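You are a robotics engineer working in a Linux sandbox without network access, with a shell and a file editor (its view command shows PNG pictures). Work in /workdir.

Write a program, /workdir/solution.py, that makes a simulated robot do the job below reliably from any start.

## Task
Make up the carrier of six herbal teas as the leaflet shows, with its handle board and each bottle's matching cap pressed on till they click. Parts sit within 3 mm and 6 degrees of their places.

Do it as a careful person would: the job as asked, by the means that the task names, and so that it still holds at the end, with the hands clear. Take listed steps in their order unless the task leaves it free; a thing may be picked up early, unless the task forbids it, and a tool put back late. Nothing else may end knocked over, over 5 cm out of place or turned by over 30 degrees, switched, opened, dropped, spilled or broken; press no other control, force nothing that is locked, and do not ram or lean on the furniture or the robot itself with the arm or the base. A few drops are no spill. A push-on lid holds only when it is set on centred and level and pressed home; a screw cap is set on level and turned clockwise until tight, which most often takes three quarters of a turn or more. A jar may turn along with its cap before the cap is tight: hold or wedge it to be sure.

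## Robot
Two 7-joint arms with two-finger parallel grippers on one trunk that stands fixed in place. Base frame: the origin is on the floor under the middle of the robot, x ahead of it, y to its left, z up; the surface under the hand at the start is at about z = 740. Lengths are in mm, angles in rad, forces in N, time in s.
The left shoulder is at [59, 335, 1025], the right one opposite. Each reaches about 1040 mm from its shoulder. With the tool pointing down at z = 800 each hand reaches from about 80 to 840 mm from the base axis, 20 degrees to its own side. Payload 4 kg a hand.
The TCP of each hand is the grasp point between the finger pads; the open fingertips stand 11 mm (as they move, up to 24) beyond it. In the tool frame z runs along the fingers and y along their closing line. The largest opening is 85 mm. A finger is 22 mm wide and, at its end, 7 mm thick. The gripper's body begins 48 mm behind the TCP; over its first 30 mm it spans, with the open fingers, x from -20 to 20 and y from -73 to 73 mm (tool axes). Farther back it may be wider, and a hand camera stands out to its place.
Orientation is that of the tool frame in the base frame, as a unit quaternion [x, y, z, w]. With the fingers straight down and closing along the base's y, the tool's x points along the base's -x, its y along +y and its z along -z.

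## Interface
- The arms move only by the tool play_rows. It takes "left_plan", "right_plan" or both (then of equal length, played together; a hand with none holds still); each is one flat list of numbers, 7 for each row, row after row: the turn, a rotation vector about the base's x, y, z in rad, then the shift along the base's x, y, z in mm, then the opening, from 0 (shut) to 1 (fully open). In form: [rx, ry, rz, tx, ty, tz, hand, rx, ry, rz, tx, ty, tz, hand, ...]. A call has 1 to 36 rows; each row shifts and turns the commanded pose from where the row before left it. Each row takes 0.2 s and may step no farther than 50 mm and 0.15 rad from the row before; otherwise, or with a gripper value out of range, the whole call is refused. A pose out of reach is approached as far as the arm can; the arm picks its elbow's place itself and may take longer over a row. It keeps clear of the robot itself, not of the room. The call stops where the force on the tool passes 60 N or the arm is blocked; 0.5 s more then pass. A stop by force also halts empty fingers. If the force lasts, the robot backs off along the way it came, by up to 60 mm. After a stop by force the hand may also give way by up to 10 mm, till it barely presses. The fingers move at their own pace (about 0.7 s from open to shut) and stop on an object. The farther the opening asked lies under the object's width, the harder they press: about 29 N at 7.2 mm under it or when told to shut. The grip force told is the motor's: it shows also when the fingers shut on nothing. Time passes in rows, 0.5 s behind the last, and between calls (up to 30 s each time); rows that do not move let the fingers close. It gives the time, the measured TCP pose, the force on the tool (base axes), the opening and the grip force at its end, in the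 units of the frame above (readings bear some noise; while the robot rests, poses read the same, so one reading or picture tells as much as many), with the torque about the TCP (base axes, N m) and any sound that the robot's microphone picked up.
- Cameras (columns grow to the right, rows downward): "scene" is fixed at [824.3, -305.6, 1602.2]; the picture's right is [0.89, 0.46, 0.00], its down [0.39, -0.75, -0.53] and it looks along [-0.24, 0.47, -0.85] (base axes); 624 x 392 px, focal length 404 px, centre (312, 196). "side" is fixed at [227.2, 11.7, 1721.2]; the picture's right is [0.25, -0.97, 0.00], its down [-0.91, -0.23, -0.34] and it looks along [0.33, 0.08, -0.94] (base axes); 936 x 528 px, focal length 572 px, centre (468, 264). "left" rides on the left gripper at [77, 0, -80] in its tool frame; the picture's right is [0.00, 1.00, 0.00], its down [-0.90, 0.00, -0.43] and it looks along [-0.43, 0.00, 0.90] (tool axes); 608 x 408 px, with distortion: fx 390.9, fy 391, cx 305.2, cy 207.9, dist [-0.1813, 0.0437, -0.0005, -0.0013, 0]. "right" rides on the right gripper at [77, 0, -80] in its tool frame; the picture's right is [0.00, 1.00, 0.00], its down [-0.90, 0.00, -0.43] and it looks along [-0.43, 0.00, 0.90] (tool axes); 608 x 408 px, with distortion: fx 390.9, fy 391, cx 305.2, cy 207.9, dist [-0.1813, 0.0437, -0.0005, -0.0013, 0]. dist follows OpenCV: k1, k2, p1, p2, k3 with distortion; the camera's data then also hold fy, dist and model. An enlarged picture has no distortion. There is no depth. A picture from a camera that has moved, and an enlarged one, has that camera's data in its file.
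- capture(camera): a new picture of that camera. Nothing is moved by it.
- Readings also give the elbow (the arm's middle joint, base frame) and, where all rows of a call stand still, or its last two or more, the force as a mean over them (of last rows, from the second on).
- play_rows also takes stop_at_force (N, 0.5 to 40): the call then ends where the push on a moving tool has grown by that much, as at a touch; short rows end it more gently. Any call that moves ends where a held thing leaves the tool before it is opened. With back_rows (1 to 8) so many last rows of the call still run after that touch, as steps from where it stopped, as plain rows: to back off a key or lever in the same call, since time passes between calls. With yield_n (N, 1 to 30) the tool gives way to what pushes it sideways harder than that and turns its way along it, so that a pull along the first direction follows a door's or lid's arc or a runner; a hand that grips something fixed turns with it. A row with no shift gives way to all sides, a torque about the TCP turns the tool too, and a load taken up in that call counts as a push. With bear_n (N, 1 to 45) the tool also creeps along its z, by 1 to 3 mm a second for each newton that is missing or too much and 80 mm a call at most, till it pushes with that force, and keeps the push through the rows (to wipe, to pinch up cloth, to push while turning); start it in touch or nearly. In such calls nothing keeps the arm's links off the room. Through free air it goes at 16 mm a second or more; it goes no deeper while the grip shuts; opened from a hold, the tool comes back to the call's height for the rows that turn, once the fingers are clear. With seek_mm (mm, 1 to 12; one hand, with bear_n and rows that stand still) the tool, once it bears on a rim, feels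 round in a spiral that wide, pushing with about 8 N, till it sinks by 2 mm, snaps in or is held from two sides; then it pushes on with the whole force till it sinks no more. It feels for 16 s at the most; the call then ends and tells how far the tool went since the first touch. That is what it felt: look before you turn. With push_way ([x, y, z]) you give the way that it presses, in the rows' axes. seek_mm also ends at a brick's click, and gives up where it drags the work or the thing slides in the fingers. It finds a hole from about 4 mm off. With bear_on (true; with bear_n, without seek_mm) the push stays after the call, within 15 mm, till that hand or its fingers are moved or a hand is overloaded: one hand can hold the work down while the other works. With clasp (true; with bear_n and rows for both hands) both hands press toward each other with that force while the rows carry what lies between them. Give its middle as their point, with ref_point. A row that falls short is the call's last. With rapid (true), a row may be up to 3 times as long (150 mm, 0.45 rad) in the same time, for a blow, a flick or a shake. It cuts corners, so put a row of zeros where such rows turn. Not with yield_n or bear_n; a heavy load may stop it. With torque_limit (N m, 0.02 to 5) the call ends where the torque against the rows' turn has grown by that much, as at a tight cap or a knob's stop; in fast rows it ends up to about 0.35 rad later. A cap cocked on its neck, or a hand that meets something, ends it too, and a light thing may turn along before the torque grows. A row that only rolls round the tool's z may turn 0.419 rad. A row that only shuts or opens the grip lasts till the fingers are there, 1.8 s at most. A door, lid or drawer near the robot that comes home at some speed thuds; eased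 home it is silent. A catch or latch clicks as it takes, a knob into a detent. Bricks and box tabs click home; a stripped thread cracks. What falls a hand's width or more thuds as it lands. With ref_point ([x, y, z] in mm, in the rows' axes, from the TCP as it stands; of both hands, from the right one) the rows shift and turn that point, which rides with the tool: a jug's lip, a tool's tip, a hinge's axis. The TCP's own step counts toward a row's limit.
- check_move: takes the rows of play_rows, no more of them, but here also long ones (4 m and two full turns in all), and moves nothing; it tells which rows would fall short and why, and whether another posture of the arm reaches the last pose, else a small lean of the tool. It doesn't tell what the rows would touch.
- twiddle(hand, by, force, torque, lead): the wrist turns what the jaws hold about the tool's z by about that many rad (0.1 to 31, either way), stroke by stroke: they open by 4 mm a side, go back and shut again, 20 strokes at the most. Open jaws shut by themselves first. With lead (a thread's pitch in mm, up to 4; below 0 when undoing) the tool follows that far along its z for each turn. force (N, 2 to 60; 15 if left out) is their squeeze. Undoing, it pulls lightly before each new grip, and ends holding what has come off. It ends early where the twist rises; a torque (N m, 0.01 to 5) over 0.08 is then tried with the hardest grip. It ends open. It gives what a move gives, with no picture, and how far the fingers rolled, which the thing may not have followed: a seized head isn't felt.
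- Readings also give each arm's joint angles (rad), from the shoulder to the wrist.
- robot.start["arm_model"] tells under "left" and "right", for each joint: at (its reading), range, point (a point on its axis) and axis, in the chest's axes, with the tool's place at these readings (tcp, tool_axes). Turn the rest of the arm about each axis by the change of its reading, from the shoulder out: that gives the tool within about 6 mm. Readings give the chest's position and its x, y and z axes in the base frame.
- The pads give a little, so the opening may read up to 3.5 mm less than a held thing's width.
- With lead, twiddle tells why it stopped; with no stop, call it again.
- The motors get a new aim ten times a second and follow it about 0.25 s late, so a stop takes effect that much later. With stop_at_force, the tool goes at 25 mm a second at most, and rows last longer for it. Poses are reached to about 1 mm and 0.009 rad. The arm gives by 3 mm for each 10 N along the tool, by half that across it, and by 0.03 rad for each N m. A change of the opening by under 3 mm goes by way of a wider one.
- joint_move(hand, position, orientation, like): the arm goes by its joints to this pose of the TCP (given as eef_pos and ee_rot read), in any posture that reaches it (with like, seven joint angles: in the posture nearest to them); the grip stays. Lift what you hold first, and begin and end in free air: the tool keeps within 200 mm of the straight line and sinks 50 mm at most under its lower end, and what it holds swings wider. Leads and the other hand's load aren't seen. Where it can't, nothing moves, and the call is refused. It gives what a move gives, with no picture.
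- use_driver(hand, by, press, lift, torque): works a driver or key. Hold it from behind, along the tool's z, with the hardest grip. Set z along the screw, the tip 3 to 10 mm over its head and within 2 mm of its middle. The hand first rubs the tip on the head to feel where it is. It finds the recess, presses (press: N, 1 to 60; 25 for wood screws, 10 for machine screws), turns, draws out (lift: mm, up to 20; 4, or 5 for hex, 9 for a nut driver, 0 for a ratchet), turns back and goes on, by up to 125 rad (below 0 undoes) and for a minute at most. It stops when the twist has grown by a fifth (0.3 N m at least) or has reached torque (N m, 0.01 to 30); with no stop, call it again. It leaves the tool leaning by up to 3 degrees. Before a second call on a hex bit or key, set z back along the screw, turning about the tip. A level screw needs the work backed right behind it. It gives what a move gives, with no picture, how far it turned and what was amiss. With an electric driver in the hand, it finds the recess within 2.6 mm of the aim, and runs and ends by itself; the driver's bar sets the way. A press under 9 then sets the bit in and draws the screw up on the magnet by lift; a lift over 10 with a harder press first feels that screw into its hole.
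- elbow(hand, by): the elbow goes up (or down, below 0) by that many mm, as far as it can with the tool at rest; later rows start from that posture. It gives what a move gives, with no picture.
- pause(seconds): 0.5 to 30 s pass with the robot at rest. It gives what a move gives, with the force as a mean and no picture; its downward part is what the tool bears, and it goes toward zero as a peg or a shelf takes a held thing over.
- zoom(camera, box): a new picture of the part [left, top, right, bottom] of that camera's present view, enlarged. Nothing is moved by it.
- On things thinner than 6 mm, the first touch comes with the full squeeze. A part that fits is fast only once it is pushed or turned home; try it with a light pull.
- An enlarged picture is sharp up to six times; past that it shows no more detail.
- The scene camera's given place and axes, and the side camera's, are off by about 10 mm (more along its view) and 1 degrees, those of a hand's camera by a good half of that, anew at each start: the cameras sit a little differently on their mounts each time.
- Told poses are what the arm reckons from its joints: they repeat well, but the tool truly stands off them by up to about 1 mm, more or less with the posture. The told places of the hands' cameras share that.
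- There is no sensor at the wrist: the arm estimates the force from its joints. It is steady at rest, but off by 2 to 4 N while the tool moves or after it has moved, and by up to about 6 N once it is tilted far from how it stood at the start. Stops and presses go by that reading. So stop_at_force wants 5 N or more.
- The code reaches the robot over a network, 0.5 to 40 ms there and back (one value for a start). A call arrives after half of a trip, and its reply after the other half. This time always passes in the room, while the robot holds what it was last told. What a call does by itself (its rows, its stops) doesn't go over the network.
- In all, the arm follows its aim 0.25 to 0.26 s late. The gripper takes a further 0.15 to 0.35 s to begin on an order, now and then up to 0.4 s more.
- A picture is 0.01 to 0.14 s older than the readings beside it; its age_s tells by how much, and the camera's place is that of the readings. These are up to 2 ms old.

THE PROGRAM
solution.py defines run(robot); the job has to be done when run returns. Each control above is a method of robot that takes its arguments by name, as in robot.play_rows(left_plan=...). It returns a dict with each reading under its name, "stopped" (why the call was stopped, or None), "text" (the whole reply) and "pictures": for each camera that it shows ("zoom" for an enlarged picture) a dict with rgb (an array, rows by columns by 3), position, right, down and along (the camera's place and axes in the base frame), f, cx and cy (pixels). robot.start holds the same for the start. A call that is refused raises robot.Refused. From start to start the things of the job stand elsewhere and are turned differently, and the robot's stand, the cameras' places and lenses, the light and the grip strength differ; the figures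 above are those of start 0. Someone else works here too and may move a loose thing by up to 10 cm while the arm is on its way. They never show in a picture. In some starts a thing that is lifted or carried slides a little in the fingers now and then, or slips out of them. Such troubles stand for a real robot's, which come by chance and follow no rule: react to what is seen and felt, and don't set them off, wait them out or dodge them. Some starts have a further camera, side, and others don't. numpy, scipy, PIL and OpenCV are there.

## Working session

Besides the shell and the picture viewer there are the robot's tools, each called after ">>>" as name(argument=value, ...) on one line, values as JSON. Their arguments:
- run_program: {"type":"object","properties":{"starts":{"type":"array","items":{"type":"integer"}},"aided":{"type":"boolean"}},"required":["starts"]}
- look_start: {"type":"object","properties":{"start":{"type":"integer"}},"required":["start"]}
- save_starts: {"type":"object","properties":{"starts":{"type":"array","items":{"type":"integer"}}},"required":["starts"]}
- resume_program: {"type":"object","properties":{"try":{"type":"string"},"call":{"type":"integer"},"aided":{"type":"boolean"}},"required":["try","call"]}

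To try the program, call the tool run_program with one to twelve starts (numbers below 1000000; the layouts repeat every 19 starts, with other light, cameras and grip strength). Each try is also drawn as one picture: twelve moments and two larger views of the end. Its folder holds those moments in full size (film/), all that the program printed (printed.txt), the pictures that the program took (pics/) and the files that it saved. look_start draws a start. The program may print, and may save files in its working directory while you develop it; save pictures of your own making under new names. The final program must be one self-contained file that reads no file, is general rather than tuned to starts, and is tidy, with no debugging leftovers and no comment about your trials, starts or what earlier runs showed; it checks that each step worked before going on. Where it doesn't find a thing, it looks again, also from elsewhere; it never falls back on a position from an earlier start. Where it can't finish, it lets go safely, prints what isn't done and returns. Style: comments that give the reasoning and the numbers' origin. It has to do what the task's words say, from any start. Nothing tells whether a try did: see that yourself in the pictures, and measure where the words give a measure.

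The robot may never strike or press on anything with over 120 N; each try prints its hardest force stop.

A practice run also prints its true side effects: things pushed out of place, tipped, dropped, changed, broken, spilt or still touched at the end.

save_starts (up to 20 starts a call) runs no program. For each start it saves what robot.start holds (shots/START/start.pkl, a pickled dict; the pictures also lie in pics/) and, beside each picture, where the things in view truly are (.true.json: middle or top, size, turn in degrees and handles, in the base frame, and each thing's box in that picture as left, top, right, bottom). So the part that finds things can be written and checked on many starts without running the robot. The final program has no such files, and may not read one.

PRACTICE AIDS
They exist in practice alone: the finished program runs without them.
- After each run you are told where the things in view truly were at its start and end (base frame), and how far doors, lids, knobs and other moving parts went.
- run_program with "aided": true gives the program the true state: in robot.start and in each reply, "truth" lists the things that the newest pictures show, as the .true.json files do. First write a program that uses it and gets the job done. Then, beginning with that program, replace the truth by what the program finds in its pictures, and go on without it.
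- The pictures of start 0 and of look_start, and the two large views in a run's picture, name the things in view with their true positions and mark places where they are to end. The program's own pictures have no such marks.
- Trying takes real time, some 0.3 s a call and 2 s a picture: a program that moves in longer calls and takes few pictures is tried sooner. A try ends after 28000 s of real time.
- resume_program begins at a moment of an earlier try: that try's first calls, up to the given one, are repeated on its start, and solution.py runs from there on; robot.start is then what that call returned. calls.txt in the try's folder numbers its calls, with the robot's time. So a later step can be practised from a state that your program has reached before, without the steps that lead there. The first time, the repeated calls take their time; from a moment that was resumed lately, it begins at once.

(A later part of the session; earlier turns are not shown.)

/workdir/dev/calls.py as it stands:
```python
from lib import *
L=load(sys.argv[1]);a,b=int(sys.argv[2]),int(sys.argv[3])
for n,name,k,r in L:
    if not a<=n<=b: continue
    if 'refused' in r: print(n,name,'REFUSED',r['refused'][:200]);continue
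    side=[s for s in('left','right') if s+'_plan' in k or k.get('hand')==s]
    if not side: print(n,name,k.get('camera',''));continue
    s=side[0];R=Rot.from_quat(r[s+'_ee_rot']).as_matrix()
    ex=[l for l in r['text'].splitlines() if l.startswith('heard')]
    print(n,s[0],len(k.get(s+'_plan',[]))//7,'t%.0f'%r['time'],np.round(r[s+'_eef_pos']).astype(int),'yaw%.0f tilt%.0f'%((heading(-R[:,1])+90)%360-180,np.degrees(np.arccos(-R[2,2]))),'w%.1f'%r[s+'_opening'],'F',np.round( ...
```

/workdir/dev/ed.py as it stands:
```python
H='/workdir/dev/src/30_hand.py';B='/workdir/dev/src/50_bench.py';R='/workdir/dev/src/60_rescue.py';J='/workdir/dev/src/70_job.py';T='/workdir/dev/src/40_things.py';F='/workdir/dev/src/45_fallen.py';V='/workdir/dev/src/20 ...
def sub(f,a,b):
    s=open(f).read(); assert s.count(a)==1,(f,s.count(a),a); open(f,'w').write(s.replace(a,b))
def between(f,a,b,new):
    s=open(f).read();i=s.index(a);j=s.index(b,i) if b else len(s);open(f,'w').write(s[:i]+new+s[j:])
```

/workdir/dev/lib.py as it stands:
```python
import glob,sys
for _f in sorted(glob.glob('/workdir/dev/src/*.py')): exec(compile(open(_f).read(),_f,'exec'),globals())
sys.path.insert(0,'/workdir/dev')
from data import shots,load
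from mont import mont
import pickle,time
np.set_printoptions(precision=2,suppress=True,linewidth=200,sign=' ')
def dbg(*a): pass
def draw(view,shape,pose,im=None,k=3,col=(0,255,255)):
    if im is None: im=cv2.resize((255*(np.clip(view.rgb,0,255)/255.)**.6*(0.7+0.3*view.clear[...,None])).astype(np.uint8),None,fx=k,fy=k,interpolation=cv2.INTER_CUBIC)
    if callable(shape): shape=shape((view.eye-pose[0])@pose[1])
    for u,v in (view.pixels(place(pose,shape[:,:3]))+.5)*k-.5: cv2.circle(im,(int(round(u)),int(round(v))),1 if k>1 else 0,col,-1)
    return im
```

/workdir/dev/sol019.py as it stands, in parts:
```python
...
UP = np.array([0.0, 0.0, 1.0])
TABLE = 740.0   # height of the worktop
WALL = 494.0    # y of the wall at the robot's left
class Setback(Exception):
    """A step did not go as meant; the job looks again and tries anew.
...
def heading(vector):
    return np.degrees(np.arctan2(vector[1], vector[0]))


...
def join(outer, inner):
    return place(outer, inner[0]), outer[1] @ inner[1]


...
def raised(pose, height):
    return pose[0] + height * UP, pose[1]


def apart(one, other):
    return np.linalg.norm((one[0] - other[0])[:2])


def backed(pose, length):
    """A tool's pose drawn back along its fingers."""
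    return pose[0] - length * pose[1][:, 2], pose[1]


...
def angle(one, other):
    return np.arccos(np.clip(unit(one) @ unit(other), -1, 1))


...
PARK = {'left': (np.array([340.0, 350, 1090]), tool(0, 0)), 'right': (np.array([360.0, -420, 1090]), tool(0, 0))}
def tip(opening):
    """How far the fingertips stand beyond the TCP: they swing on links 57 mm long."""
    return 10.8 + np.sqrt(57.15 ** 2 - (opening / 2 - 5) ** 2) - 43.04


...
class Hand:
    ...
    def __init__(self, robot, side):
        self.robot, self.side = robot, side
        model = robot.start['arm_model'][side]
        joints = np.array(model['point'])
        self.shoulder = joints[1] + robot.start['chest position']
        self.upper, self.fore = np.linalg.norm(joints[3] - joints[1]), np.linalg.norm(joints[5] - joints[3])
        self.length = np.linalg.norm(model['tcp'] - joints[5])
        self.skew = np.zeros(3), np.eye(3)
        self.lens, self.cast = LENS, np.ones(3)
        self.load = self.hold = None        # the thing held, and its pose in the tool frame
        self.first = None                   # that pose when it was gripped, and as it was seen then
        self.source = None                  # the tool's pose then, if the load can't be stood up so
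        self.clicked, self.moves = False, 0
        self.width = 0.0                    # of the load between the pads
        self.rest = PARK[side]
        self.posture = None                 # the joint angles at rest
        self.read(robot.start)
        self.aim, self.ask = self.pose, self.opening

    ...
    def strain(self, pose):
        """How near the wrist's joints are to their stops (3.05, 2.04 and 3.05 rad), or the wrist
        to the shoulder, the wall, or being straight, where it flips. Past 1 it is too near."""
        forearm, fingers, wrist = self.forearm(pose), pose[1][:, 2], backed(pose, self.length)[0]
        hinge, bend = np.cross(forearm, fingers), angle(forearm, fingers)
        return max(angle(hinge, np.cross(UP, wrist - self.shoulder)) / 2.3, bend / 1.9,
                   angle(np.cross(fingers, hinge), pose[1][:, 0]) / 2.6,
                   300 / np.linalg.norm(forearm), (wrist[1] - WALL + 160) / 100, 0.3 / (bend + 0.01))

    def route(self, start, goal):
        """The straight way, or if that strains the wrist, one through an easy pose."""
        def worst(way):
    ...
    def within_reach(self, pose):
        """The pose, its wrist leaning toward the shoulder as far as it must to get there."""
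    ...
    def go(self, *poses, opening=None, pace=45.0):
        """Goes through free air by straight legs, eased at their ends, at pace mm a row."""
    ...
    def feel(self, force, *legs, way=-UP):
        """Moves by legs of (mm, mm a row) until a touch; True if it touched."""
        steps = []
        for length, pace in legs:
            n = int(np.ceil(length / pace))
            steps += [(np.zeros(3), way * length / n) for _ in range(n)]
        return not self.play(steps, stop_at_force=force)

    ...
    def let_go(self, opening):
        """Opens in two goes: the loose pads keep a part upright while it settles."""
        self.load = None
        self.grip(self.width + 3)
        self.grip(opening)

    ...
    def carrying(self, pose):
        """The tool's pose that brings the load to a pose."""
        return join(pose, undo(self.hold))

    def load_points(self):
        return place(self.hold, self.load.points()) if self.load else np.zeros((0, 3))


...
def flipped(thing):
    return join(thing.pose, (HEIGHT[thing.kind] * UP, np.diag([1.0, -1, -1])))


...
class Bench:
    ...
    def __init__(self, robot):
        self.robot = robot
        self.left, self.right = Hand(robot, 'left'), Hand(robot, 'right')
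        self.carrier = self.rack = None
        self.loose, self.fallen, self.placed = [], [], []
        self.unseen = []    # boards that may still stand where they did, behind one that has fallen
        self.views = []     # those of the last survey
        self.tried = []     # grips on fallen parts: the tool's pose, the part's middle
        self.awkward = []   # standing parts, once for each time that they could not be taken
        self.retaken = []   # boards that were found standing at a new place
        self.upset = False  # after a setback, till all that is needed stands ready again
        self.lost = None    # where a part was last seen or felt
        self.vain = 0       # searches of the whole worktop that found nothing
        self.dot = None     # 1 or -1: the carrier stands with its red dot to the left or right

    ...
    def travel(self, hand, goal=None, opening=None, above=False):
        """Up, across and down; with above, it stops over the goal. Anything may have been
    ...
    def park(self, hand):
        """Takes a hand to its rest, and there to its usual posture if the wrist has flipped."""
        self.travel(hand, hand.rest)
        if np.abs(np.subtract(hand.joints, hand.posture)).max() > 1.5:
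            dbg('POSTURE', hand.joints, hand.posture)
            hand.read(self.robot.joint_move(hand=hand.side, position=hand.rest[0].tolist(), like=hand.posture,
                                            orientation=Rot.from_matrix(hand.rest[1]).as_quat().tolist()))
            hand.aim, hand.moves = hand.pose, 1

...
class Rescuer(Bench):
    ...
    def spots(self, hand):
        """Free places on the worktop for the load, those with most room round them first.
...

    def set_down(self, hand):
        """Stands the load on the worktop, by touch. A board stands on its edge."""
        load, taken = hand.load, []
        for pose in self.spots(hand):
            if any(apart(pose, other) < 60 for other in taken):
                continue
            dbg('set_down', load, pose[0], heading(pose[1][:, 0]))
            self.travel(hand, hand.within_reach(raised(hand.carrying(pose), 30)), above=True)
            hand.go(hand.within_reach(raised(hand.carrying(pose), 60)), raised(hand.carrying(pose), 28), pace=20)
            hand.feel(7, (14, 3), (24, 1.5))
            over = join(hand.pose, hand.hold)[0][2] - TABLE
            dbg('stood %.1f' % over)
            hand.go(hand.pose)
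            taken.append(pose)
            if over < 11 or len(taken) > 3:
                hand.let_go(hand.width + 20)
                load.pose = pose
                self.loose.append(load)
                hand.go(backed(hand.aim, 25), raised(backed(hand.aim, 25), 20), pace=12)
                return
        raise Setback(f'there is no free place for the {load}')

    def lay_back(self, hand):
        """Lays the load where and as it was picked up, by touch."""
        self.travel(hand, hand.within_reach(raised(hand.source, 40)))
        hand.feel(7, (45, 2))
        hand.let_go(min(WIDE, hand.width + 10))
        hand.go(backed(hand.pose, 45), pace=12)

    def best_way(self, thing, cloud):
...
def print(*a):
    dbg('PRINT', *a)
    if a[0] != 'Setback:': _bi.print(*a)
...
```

```bash
cd /workdir/dev && python calls.py ../runs/019_start78 212 226 q 2>&1 | cut -c1-200; echo; python calls.py ../runs/019_start82 134 146 q 2>&1 | cut -c1-200; echo; python calls.py ../runs/019_start75 198 206 q 2>&1 | cut -c1-260; grep "RESCUE\|DRAW\|set_down\|stood" ../runs/019_start78/log.txt ../runs/019_start82/log.txt ../runs/019_start75/log.txt | cut -c13-170
```

```text
212 r 2 t395 [421 -64 996] yaw-130 tilt45 w32.9 F [-1 -1 -2] elb [ 160 -321 1434] q [ 0.1  0.2 -0.   2.1 -1.1  0.9 -1.8] 
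213 r 11 t398 [ 407 -141 1074] yaw-130 tilt45 w32.9 F [-1 -1 -2] elb [  93 -335 1444] q [ 0.   0.1  0.1  2.  -0.9  1.2 -1.9] 
214 r 20 t402 [ 360 -420 1091] yaw0 tilt0 w32.9 F [ 0  3  0] elb [  62 -336 1446] q [-0.2  0.   0.1  1.7  0.   1.4  0.3] 
215 l 36 t413 [ 451  -73 1113] yaw-139 tilt28 w4.8 F [ 3  2 -1] elb [  132   200  1419] q [ 1.1  0.4  0.2  1.3  0.3  1.2  1.3] 
216 l 12 t416 [ 439  -79 1110] yaw165 tilt38 w4.8 F [ 2  2 -1] elb [  116   241  1432] q [ 1.1  0.3 -0.   1.6  0.6  0.9  2.1] 
217 l 13 t419 [440 -79 900] yaw165 tilt38 w4.8 F [ 3  1  0] elb [  130   127  1387] q [ 1.3  0.5  0.3  1.9  1.   0.4  1.5] 
218 l 21 t424 [440 -80 869] yaw165 tilt38 w4.8 F [ 2  2  1] elb [  122    95  1368] q [ 1.3  0.6  0.4  2.   1.1  0.3  1.3] stopped in row 21 (left hand): the force on the tool changed by as muc
219 l 1 t424 [441 -79 869] yaw165 tilt38 w4.8 F [ 2  1  0] elb [  123    95  1368] q [ 1.3  0.6  0.4  2.   1.1  0.3  1.3] 
220 l 2 t426 [441 -79 869] yaw165 tilt38 w8.0 F [ 2  1  0] elb [  123    95  1368] q [ 1.3  0.6  0.4  2.   1.1  0.3  1.3] 
221 l 2 t427 [441 -79 869] yaw165 tilt38 w24.9 F [ 2  1  0] elb [  123    95  1368] q [ 1.3  0.6  0.4  2.   1.1  0.3  1.3] 
222 l 7 t429 [426 -76 908] yaw165 tilt38 w24.9 F [ 1  2 -1] elb [  122   137  1393] q [ 1.3  0.5  0.3  2.   1.   0.4  1.4] 
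223 l 33 t436 [  340   351  1091] yaw-0 tilt0 w24.9 F [ 1  1  0] elb [   29   357  1444] q [ 0.6 -0.1  0.6  1.8  0.1  1.4  0. ] 
224 l 2 t438 [  340   351  1090] yaw-0 tilt0 w40.1 F [ 0  0  0] elb [   29   357  1444] q [ 0.6 -0.1  0.6  1.8  0.1  1.4  0. ] 
225 l 2 t439 [  339   350  1121] yaw-0 tilt0 w40.1 F [ 0  1  0] elb [   25   364  1443] q [ 0.6 -0.1  0.6  1.7  0.1  1.5 -0. ] 
226 r 2 t440 [ 360 -420 1091] yaw0 tilt0 w48.1 F [-1  1 -1] elb [  62 -336 1446] q [-0.2  0.   0.1  1.7  0.   1.4  0.3] 

134 r 1 t285 [ 729 -116  875] yaw-0 tilt12 w19.1 F [ 0 -2  0] elb [ 386 -227 1271] q [ 0.3  0.9 -0.   0.9  0.1  1.1 -0.4] 
135 r 2 t287 [ 729 -116  875] yaw0 tilt12 w4.7 F [ 0 -2  0] elb [ 386 -226 1271] q [ 0.3  0.9 -0.   0.9  0.1  1.1 -0.4] 
136 r 9 t289 [ 729 -117  900] yaw0 tilt12 w4.7 F [-1 -1 -1] elb [ 381 -229 1277] q [ 0.3  0.9 -0.   0.9  0.1  1.1 -0.4] 
137 r 16 t296 [ 536 -180 1065] yaw-15 tilt12 w4.7 F [ 0  0  0] elb [ 188 -283 1423] q [ 0.4  0.3  0.   1.4  0.1  1.2 -0.7] 
138 r 11 t298 [ 537 -180  900] yaw-15 tilt12 w4.7 F [-1 -1 -1] elb [ 245 -256 1396] q [ 0.4  0.5  0.   1.7  0.2  0.7 -0.7] 
139 r 21 t303 [ 536 -180  871] yaw-15 tilt12 w4.7 F [-1 -2  0] elb [ 259 -249 1386] q [ 0.4  0.5  0.   1.8  0.2  0.7 -0.8] stopped in row 20 (right hand): the force on the tool changed by as mu
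140 r 1 t304 [ 536 -180  871] yaw-15 tilt12 w4.7 F [-1 -1  0] elb [ 259 -249 1386] q [ 0.4  0.5  0.   1.8  0.2  0.7 -0.8] 
141 r 2 t305 [ 536 -180  871] yaw-15 tilt12 w7.9 F [-1 -1 -1] elb [ 259 -249 1386] q [ 0.4  0.5  0.   1.8  0.2  0.7 -0.8] 
142 r 2 t306 [ 536 -180  871] yaw-15 tilt12 w24.8 F [-1 -1  0] elb [ 259 -249 1386] q [ 0.4  0.5  0.   1.8  0.2  0.7 -0.8] 
143 r 7 t308 [ 531 -178  916] yaw-15 tilt12 w24.8 F [ 0 -1 -1] elb [ 233 -260 1402] q [ 0.4  0.5  0.   1.7  0.2  0.8 -0.7] 
144 r 12 t311 [ 360 -420 1090] yaw0 tilt0 w24.8 F [ 0 -1  1] elb [  60 -336 1446] q [-0.1 -0.   0.2  1.7 -0.   1.4  0.3] 
145 l 2 t312 [  340   350  1091] yaw0 tilt0 w85.0 F [-4  0 -2] elb [   28   348  1444] q [ 0.3 -0.1  0.4  1.8  0.   1.4  0. ] 
146 l 2 t313 [  340   350  1121] yaw0 tilt0 w85.0 F [-3 -1  0] elb [   24   349  1444] q [ 0.3 -0.1  0.4  1.7  0.   1.5  0. ] 

198 l 3 t355 [ 684  -40 1005] yaw0 tilt25 w84.7 F [ 1 -1 -2] elb [  291   131  1315] q [ 0.7  0.8  0.2  0.9  0.1  1.1 -0.6] 
199 capture left
200 l 13 t389 [  341   350  1090] yaw0 tilt0 w84.7 F [-1 -2 -2] elb [   30   345  1444] q [ 0.3 -0.1  0.3  1.8  0.   1.4  0. ] 
201 r 20 t394 [786  -3 814] yaw30 tilt15 w29.9 F [ 1 -2  2] elb [ 429 -164 1142] q [ 0.4  1.3  0.2  0.4 -0.2  1.2  0.2] 
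202 r 36 t399 [787  -2 789] yaw30 tilt15 w29.9 F [ 1 -1  2] elb [ 429 -161 1136] q [ 0.4  1.3  0.2  0.4 -0.2  1.2  0.2] stopped in row 27 (right hand): the force on the tool changed by as mu
203 r 21 t403 [728 -20 778] yaw29 tilt14 w29.9 F [ 1 -2  1] elb [ 398 -164 1213] q [ 0.5  1.1  0.1  0.9 -0.2  0.9  0.2] stopped in row 15 (right hand): the force on the tool passed its limit
204 r 4 t404 [728 -21 802] yaw29 tilt15 w29.9 F [ 2 -2  0] elb [ 392 -167 1225] q [ 0.5  1.1  0.1  0.9 -0.2  0.9  0.2] 
205 l 2 t405 [  341   350  1090] yaw0 tilt0 w84.7 F [ 1 -2 -1] elb [   30   345  1444] q [ 0.3 -0.1  0.3  1.8  0.   1.4  0. ] 
206 l 2 t406 [  341   350  1120] yaw0 tilt0 w84.7 F [ 1 -1 -2] elb [   26   346  1444] q [ 0.3 -0.1  0.3  1.7  0.   1.5  0. ] 
start78/log.txt:[126] RESCUE right [-16.81   0.   117.  ] 5 tilt 12 
start78/log.txt:[134] set_down handle [ 735. -200.  740.] 0.0
start78/log.txt:[191] RESCUE right [ 22.    0.  160.5] 19 tilt 4 handover
start78/log.txt:[214] set_down handle [495. -95. 740.] -15.000000000000002
start78/log.txt:[218] stood -5.5
start78/log.txt:[292] RESCUE left [ 11.    0.  160.5] 19 tilt 10 handover
start78/log.txt:[314] set_down handle [420.  85. 740.] -59.99999999999999
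start78/log.txt:[319] set_down handle [420.  85. 740.] -59.99999999999999
start78/log.txt:[324] set_down handle [420.  85. 740.] -59.99999999999999
start78/log.txt:[329] set_down handle [420.  85. 740.] -59.99999999999999
start78/log.txt:[331] set_down handle [420.  85. 740.] -59.99999999999999
start78/log.txt:[336] set_down handle [420.  85. 740.] -59.99999999999999
start78/log.txt:[338] set_down handle [420.  85. 740.] -59.99999999999999
start78/log.txt:[343] set_down handle [420.  85. 740.] -59.99999999999999
start78/log.txt:[347] set_down handle [420.  85. 740.] -59.99999999999999
start78/log.txt:[353] set_down handle [420.  85. 740.] -59.99999999999999
start78/log.txt:[355] set_down handle [420.  85. 740.] -59.99999999999999
start78/log.txt:[361] set_down handle [420.  85. 740.] -59.99999999999999
start78/log.txt:[363] set_down handle [420.  85. 740.] -59.99999999999999
start78/log.txt:[369] set_down handle [420.  85. 740.] -59.99999999999999
start78/log.txt:[371] set_down handle [420.  85. 740.] -59.99999999999999
start78/log.txt:[377] set_down handle [420.  85. 740.] -59.99999999999999
start78/log.txt:[379] set_down handle [420.  85. 740.] -59.99999999999999
start78/log.txt:[385] set_down handle [420.  85. 740.] -59.99999999999999
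start78/log.txt:[387] set_down handle [420.  85. 740.] -59.99999999999999
start78/log.txt:[393] set_down handle [420.  85. 740.] -59.99999999999999
start78/log.txt:[395] set_down handle [420.  85. 740.] -59.99999999999999
start78/log.txt:[401] set_down handle [420.  85. 740.] -59.99999999999999
start78/log.txt:[403] set_down handle [420.  85. 740.] -59.99999999999999
start78/log.txt:[408] set_down handle [420.  85. 740.] -59.99999999999999
start78/log.txt:[410] set_down handle [420.  85. 740.] -59.99999999999999
start78/log.txt:[415] set_down handle [420.  85. 740.] -59.99999999999999
start82/log.txt:[71] DRAW left divider [751.6  -54.8  818.89] [-135.   45.    0.] 30
start82/log.txt:[128] RESCUE right [-16.81   0.   117.  ] 5 tilt 12 
start82/log.txt:[136] set_down handle [ 555. -185.  740.] -15.000000000000002
start82/log.txt:[139] stood -1.7
start82/log.txt:[201] RESCUE left [-22.    0.  160.5] 19 tilt 8 handover
start82/log.txt:[224] set_down handle [450. -95. 740.] 59.99999999999999
start82/log.txt:[228] stood 0.1
start82/log.txt:[289] RESCUE left [-33.   0.  33.] 66 tilt 51 handover
start82/log.txt:[312] set_down divider [ 555. -170.  740.] 75.0
start82/log.txt:[316] stood 3.4
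start82/log.txt:[410] RESCUE right [11.  0. 33.] 66 tilt 17 handover
start82/log.txt:[432] set_down divider [450.  85. 740.] -165.0
start82/log.txt:[436] stood 1.2
start82/log.txt:[542] RESCUE right [  0.    0.  160.5] 19 tilt 7 handover
start82/log.txt:[565] set_down handle [ 420. -155.  740.] 180.0
start82/log.txt:[569] stood -0.5
start75/log.txt:[89] set_down handle [ 600. -170.  740.] 89.99999999999999
start75/log.txt:[91] set_down handle [ 585. -185.  740.] 45.00000000000001
start75/log.txt:[96] stood -1.5
start75/log.txt:[137] RESCUE right [-13.   0.  57.] 5 tilt 8 
start75/log.txt:[145] set_down divider [ 435. -125.  740.] 59.99999999999999
start75/log.txt:[199] DRAW right divider [790.95   1.04 767.02] [-105.  -30.    0.] 15
start75/log.txt:[258] DRAW left divider [763.54  -6.02 762.2 ] [ 0. 75.  0.] 4
start75/log.txt:[327] RESCUE left [-11.   0.  33.] 66 tilt 8 handover
start75/log.txt:[350] set_down divider [ 420. -110.  740.] -150.0
start75/log.txt:[353] stood 0.3
```

```bash
cd /workdir/dev && cp -r src src_019 && python - <<'E'
from ed import *
sub(H,'''        """How near the wrist's joints are to their stops (3.05, 2.04 and 3.05 rad), or the wrist
        to the shoulder, the wall, or being straight, where it flips. Past 1 it is too near."""
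        forearm, fingers, wrist = self.forearm(pose), pose[1][:, 2], backed(pose, self.length)[0]
        hinge, bend = np.cross(forearm, fingers), angle(forearm, fingers)
        return max(angle(hinge, np.cross(UP, wrist - self.shoulder)) / 2.3, bend / 1.9,
                   angle(np.cross(fingers, hinge), pose[1][:, 0]) / 2.6,
                   300 / np.linalg.norm(forearm), (wrist[1] - WALL + 160) / 100, 0.3 / (bend + 0.01))
''','''        """How near the wrist's joints are to their stops (3.05, 2.04 and 3.05 rad), or the
        wrist to the shoulder, the wall, the other hand at its rest, or to being straight,
        where it flips. Past 1 it is too near."""
        forearm, fingers, wrist = self.forearm(pose), pose[1][:, 2], backed(pose, self.length)[0]
        hinge, bend = np.cross(forearm, fingers), angle(forearm, fingers)
        return max(angle(hinge, np.cross(UP, wrist - self.shoulder)) / 2.3, bend / 1.9,
                   angle(np.cross(fingers, hinge), pose[1][:, 0]) / 2.6,
                   300 / np.linalg.norm(forearm), (wrist[1] - WALL + 160) / 100,
                   200 / (np.linalg.norm((wrist - self.neighbour)[:2]) + 1), 0.3 / (bend + 0.01))
''')
sub(H,'''        self.rest = PARK[side]
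''','''        self.rest, self.neighbour = PARK[side], PARK['right' if side == 'left' else 'left'][0]
''')
sub(B,'''        """Takes a hand to its rest, and there to its usual posture if the wrist has flipped."""
        self.travel(hand, hand.rest)
''','''        """Takes a hand to its rest, and there to its usual posture if the wrist has flipped.
        At rest the upper arm is upright, so that a turned shoulder would put the elbow out to
        the side: the elbow is set right on the way, where the arm is stretched farther."""
        if abs(hand.joints[0] - hand.posture[0]) > 0.8:
            self.travel(hand, (hand.rest[0] * (1.4, 0.7, 1) - 40 * UP, hand.rest[1]))
        self.travel(hand, hand.rest)
''')
between(R,'''    def set_down(self, hand):''','''    def lay_back''','''    def set_down(self, hand):
        """Stands the load on the worktop, by touch. A board stands on its edge. A place
        where that fails is not tried again, be it out of reach or not free after all."""
        load, touched = hand.load, 0
        for pose in self.spots(hand):
            if any(apart(pose, other) < 60 for other in self.refused):
                continue
            dbg('set_down', load, pose[0], heading(pose[1][:, 0]))
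            self.refused.append(pose)
            there = hand.carrying(pose)
            self.travel(hand, hand.within_reach(raised(there, 30)), above=True)
            hand.go(hand.within_reach(raised(there, 60)), raised(there, 28), pace=20)
            hand.feel(7, (14, 3), (24, 1.5))
            over, touched = join(hand.pose, hand.hold)[0][2] - TABLE, touched + 1
            dbg('stood %.1f' % over)
            hand.go(hand.pose)
            if over < 11 or touched > 3:
                # The fingers are drawn back till nothing of the load is left between them.
                points = hand.load_points()
                depth = tip(hand.width) - points[np.abs(points[:, 0]) < 25, 2].min()
                hand.let_go(hand.width + 20)
                load.pose, self.refused = pose, []
                self.loose.append(load)
                clear = backed(hand.aim, max(25, depth + 8))
                hand.go(clear, hand.within_reach(raised(clear, 20)), pace=12)
                return
        raise Setback(f'there is no free place for the {load}')

''')
sub(B,'''        self.awkward = []''','''        self.refused = []   # places where the load could not be set down
        self.awkward = []''')
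E
cat lib.py | head -40; cat t_plan.py | head -40
```

```text
import glob,sys
for _f in sorted(glob.glob('/workdir/dev/src/*.py')): exec(compile(open(_f).read(),_f,'exec'),globals())
sys.path.insert(0,'/workdir/dev')
from data import shots,load
from mont import mont
import pickle,time
np.set_printoptions(precision=2,suppress=True,linewidth=200,sign=' ')
def dbg(*a): pass
def draw(view,shape,pose,im=None,k=3,col=(0,255,255)):
    if im is None: im=cv2.resize((255*(np.clip(view.rgb,0,255)/255.)**.6*(0.7+0.3*view.clear[...,None])).astype(np.uint8),None,fx=k,fy=k,interpolation=cv2.INTER_CUBIC)
    if callable(shape): shape=shape((view.eye-pose[0])@pose[1])
    for u,v in (view.pixels(place(pose,shape[:,:3]))+.5)*k-.5: cv2.circle(im,(int(round(u)),int(round(v))),1 if k>1 else 0,col,-1)
    return im
from lib import *
import json
class Fake:
    def __init__(s,start): s.start=start
def truth(n):
    T={}
    for f in glob.glob(f'shots/{n}/**/*.true.json',recursive=True):
        J=json.load(open(f));J=J if isinstance(J,list) else J.get('things',J)
        for t in J: T[t['name'],tuple(t['centre'])]=t
    return list(T.values())
def job_of(n):
    j=Job(Fake(pickle.load(open(f'shots/{n}/start.pkl','rb'))))
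    for t in truth(n):
        c=t['centre'];nm=t['name']
        if 'carrier' in nm: j.carrier=Thing('carrier',at(c[0],c[1],740,t['yaw']+90))
        elif 'divider' in nm: j.loose.append(Thing('divider',at(c[0],c[1],744,t['yaw'])))
        elif 'handle' in nm: j.loose.append(Thing('handle',at(c[0],c[1],744,t['yaw'])))
        elif 'tea bottle' in nm: j.loose.append(Thing('bottle',at(c[0],c[1],740),nm.split()[0]))
        elif 'bottle cap' in nm: j.loose.append(Thing('cap',at(c[0],c[1],740),nm.split()[0]))
    j.rack=Thing('rack',at(749,-75,744))
    return j
if __name__=='__main__':
  for n in range(19):
    j=job_of(n);o=[];t0=time.time();H=None
    for k,(kind,col,seat) in enumerate(STEPS):
        h=j.right if kind=='handle' else j.left;g=j.goal(seat)
        if k==1:
            H=[t for t in j.loose if t.kind=='handle'][0];o.append('(%.0f)'%min(j.choose(h,t,g)[0] for t in j.loose if t.kind==kind));j.loose.remove(H)
        if k==2:j.loose.append(H)
        P=[(j.choose(h,t,g),t) for t in j.loose if (t.kind,t.colour)==(kind,col)]
        if not P: o.append('--');continue
        p,t=min(P,key=lambda f:f[0][0])
        o.append('INF' if p[0]==np.inf else '%.0f:%d/%d/%d'%(p[0],p[4],p[5],round(heading(p[2][1][:,0]))))
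        j.loose.remove(t);t.pose=g;j.placed.append(t)
    print(n,' '.join(o),'%.0fs'%(time.time()-t0))
```

```bash
cd /workdir/dev
for f in src/*.py; do awk -v f=$(basename $f) 'length>110 && $0 !~ /^ *dbg\(/ {print f":"NR": "$0}' $f; done; python -m pyflakes --version 2>&1 | head -1; python -m pylint --version 2>&1 | head -1
```

```text
20_vision.py:72:                 cv2.fillConvexPoly(view.clear, cv2.convexHull(self.pixels(points).round().astype(np.int32)), 0)
20_vision.py:196:     hsv = cv2.cvtColor(np.asarray(rgb, np.float32)[None], cv2.COLOR_RGB2HSV)[0] if len(rgb) else np.zeros((0, 3))
30_hand.py:9: PARK = {'left': (np.array([340.0, 350, 1090]), tool(0, 0)), 'right': (np.array([360.0, -420, 1090]), tool(0, 0))}
30_hand.py:59:     return np.vstack([np.unique(np.round(np.array(points) / 1.5) * 1.5, axis=0)] + [skin(s, 18) for s in body])
30_hand.py:153:                     self.aim = self.aim[0] + way * ((self.pose[0] - self.aim[0]) @ way) / (way @ way), self.aim[1]
30_hand.py:225:         told = np.array(picture['position']), np.column_stack([picture[k] for k in ('right', 'down', 'along')])
40_things.py:13:     'rack': [((0, 0, -2), (56, 57, 2), False), ((50, 0, 7), (6, 57, 7), False), ((-50, 0, 7), (6, 57, 7), False)],
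40_things.py:24: RIM = np.vstack([path(*[(x * a, y * b, 62) for a, b in ((1, -1), (1, 1), (-1, 1), (-1, -1), (1, -1))][::sense])
40_things.py:106:         return max((fit(views, self.edges, self.mix, pose, slack) for pose in starts), key=lambda found: found[1])
40_things.py:109:         """The shares of colours on a board's face, a cap's top, or a bottle's shoulder and label's borders."""
40_things.py:119:                 points = np.vstack([ring(r, z)[:, :3] for r, z in ((21, 98), (22.5, 95), (25.3, 73.5), (25.3, 22.5))])
40_things.py:121:                 points = points[points[:, :2] @ eye[:2] / 25 - 25 > np.where(points[:, 2] > 90, -10, 0.35 * eye[2] - 25)]
40_things.py:152:         if len(rgb) == len(top) and shares(rgb)[colour] > 0.8 and angle(view.eye - top[0], pose[1][:, 2]) < 0.9:
40_things.py:186:     starts = search(views, top[top[:, 2] == HEIGHT[kind]], WOOD, TABLE + 4, (720, -80), 150, np.arange(-45, 46, 2.0), 4)
45_fallen.py:12:     flat = cv2.undistortPointsIter(np.stack([u, v], -1).reshape(-1, 1, 2), matrix, np.array(lens['dist'], float),
45_fallen.py:23:             coarse = view.pixels(first.eye + drop * rays[2::4, 2::4] - 0.5 * drop * (rays[2::4, 2::4] - rays[1::4, 1::4]))
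45_fallen.py:92:     return np.vstack([ring(r, z)[:, :3] for r, _, z, *_ in path(*[(r, 0, z) for r, z in PROFILE[kind][0][1:]], step=2)])
45_fallen.py:123:     cells = np.stack(np.meshgrid(*[np.arange(a, b + 12, 2.0) for a, b in zip(corner, model.max(0))], indexing='ij'), -1)
45_fallen.py:141:         u, _, v = np.linalg.svd((share * (cloud - theirs[:, None])).transpose(0, 2, 1) @ (near - mine[:, None]))
45_fallen.py:147:         if all(np.linalg.norm(places[k] - p) + 60 * np.linalg.norm(axes[k, :, 2] - a[:, 2]) > 12 for p, a in found):
45_fallen.py:173:     hidden = [hull for t in known if apart(t.pose, thing.pose) < 300 for hull in t.hulls(thing.middle()[2] + 6)]
45_fallen.py:193:         fitting = tea(tint) == thing.colour and (tint[thing.colour] > 0.12 or known[0].gaps(thing.pose[0]) < 4)
45_fallen.py:219:             poses += [pose for _, pose in search(views, top[top[:, 2] == HEIGHT[kind]], WOOD, middle[2] - HEIGHT[kind],
45_fallen.py:222:         poses += [pose for _, pose in search(views, MOUTH, BLUE, TABLE + FLOOR, known[0].pose[0], 100, count=6)]
45_fallen.py:226:     return max([(judge(views, thing, known), thing) for thing in things] + [(0, None)], key=lambda found: found[0])
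50_bench.py:58:         return [t for t in (self.carrier, self.rack) if t] + self.loose + self.unseen + self.fallen + self.placed
50_bench.py:96:         for tilt in {'divider': (25, 30, 35, 20), 'handle': (40, 43, 46, 49)}.get(thing.kind, range(6, 36, 3)):
50_bench.py:104:                     best = min(best, (cost + put[0] + take[0], grip, take[1], put[1]), key=lambda found: found[0])
50_bench.py:110:         return self.choose(self.user(thing.kind), thing, self.goal(seat))[0] < (9 if thing.kind in OUTLINE else 16)
50_bench.py:125:         low = (TABLE + 32, TABLE + 92) if goal and hand.load and hand.load.kind in OUTLINE and hand.first else ()
50_bench.py:127:             way = hand.route(*(hand.within_reach(raised(p, under(height, p))) for p in (hand.aim, goal or hand.aim)))
50_bench.py:164:         for y, axes in ((150 if left else -220, tool(yaw, 5)), (320 if left else -380, tool(0, 5 if left else 15))):
50_bench.py:214:         spot, views = place(self.carrier.pose, [-65.5, 80, 37] + lattice(0, (3, 1.5), (3, 1.5))), list(self.views)
60_rescue.py:71:             rise = [np.abs(view.read(view.rgb, uv + d) - view.read(view.rgb, uv - d)).mean(1) for d in 2 * np.eye(2)]
60_rescue.py:100:                 agree, thing = find_fallen(nearest(views, view.eye, 6), points, kind, colour, known, [thing.pose])
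60_rescue.py:120:             room = min(self.clearance(points, thing), tree.query(points, distance_upper_bound=12)[0].min() - 1.5)
60_rescue.py:125:                 lever = np.linalg.norm((place(thing.pose, pinch.middle) - thing.middle())[:2]) * (thing.kind == 'bottle')
60_rescue.py:130:                 ways += [(cost + hand.strain(pose) + 10 / (10 + hand.spare(pose)), hand, pinch) for hand in hands]
60_rescue.py:159:                         best = min(best, (cost + 2 * strain + rising, pinch, pose), key=lambda found: found[0])
60_rescue.py:215:         agree, pose = max(fits + [(fit(views, edges, None, pivot, (1, 0.7, 1, 0.01, 0.01, 0.01))[1] + 0.04, pivot)],
60_rescue.py:229:             pinch, pose = self.meeting(giver, thing.kind, given._replace(pose=backed(undo(giver.hold), -tip(given.width))))
60_rescue.py:254:         low, high = (cKDTree(some[:, :2]).query(feet)[0].min(1) for some in (others, others[others[:, 2] > TABLE + 30]))
60_rescue.py:255:         cost = 50 / np.clip(low, 1, 30) + 250 / np.clip(high, 1, 110) + np.linalg.norm(places[:, :2] - hand.aim[0][:2], axis=1) / 300
60_rescue.py:261:             if (hand.spare(raised(there, 30)) > 0 and hand.strain(there) < 1 and bare(self.views, place(pose, around))
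60_rescue.py:329:             afar = max(0, abs(x - 580) - 120) + max(0, abs(y - 100) - 280)      # from where the hands work well
60_rescue.py:330:             return np.exp(-plan.query((body + shift)[:, :2])[0] / 25).mean() + (afar + np.linalg.norm(shift) / 3) / 300
60_rescue.py:337:             return self.clearance(points, thing) > 2 and tree.query(points, distance_upper_bound=4)[0].min() > 3
60_rescue.py:344:         for shift in sorted((s for s in lattice((135, 15), (135, 15), 0) if np.linalg.norm(s) > 25), key=crowding):
70_job.py:46:             hidden = [hull for t in self.placed + self.loose for hull in t.hulls(TABLE + HEIGHT['carrier'] + 13)]
70_job.py:47:             return self.carrier.fitted([view.without(hidden)], lattice((6, 1), (6, 1), 0, 0, 0, (0.03, 0.015)))
70_job.py:89:             moved = (np.abs(((view.pixels(place(now, shape[:, :3])) - uv) * left).sum(1)) * view.sees(uv)).max()
70_job.py:121:         hand.load, hand.hold, hand.width, hand.source = thing, join(undo(view.tool), thing.pose), WIDTH[kind], None
70_job.py:137:         hidden = [hull for t in self.placed if t.kind == 'handle' for hull in t.hulls(bottle.pose[0][2] + 140)]
70_job.py:138:         pose, agree = bottle.fitted([view.without(hand.load.hulls() + hidden)], lattice((5, 0.5), (5, 0.5), 0, 0, 0, 0))
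70_job.py:184:         self.travel(hand, waiting((goal[0] - [0, 110 * (kind == 'handle'), 0], goal[1] @ load.turn)), above=True)
70_job.py:202:             hand.go(hand.carrying(raised(aim, ENTRY[kind] + (60 if kind == 'cap' else 16))), waiting(goal), pace=10)
70_job.py:203:             if kind == 'handle':    # a swing of one degree puts its foot 3 mm off, and only its face shows that
70_job.py:222:         if kind == 'divider' and any(t.kind == 'handle' and apart(t.pose, d.pose) < 70 for t in self.loose for d in dividers):
70_job.py:231:             back = right.aim[0] + (0, 125, 0), right.aim[1]     # it is not raised beside the other job's things
70_job.py:313:         sorts = stuck + [s for s in missing if s[0] == 'handle'] + self.missing(wanted[:1]) + missing * thorough
70_job.py:337:         views = [self.look_from(self.left, x + dx, y, 1120, tilt) for dx, tilt in ((-50, 15), (0, 25), (50, 30))]
70_job.py:341:                 pose, agree = max((thing.fitted([view], lattice((6, 1), (6, 1), 0, 0, 0, 0)) for view in views),
70_job.py:369:         left = collections.Counter(str(Thing(kind, None, colour)) for kind, colour, _ in STEPS[len(self.placed):])
python3.13: No module named pyflakes
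python3.13: No module named pylint
```

```bash
cd /workdir && grep -h " dot " runs/01[2-9]*/log.txt | awk '{$1="";print}' | python -c "
import sys,re
n=0;bad=0
for l in sys.stdin:
    v=[float(a) for a in re.findall(r'(\d\.\d\d)/',l)];n+=1
    if not v or max(v)<0.6: bad+=1;print(l.strip())
print(n,bad)"; python - <<'E'
import pickle,numpy as np
for n in range(0,19,3):
    s=pickle.load(open(f'/workdir/shots/{n}/start.pkl','rb'));print(n,s['chest position'],s['left_eef_pos'],s['right_eef_pos'],list(s['pictures']))
E
```

```text
dot ['0.52/0.48', '0.16/0.84']
52 1
0 [0.1, 0.1, 1024.8] [474.3, 265.0, 1026.2] [503.0, -206.5, 1038.9] ['scene', 'right', 'left', 'side']
3 [-0.1, 0.1, 1024.9] [525.3, 334.7, 1009.5] [446.7, -109.9, 1095.3] ['scene', 'right', 'left', 'side']
6 [-0.0, 0.1, 1024.8] [484.7, 245.9, 1030.6] [443.8, -117.3, 1074.6] ['scene', 'right', 'left', 'side']
9 [-0.1, 0.1, 1024.8] [465.8, 280.3, 1095.6] [438.6, -137.8, 1092.2] ['scene', 'right', 'left', 'side']
12 [0.1, -0.0, 1024.8] [467.8, 275.8, 1082.2] [530.9, -112.8, 1021.7] ['scene', 'right', 'left', 'side']
15 [-0.1, 0.1, 1024.7] [503.3, 374.8, 1046.0] [442.2, -124.9, 1058.6] ['scene', 'right', 'left', 'side']
18 [-0.0, 0.0, 1024.7] [473.1, 266.9, 1030.4] [510.3, -186.7, 1009.9] ['scene', 'right', 'left', 'side']
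```

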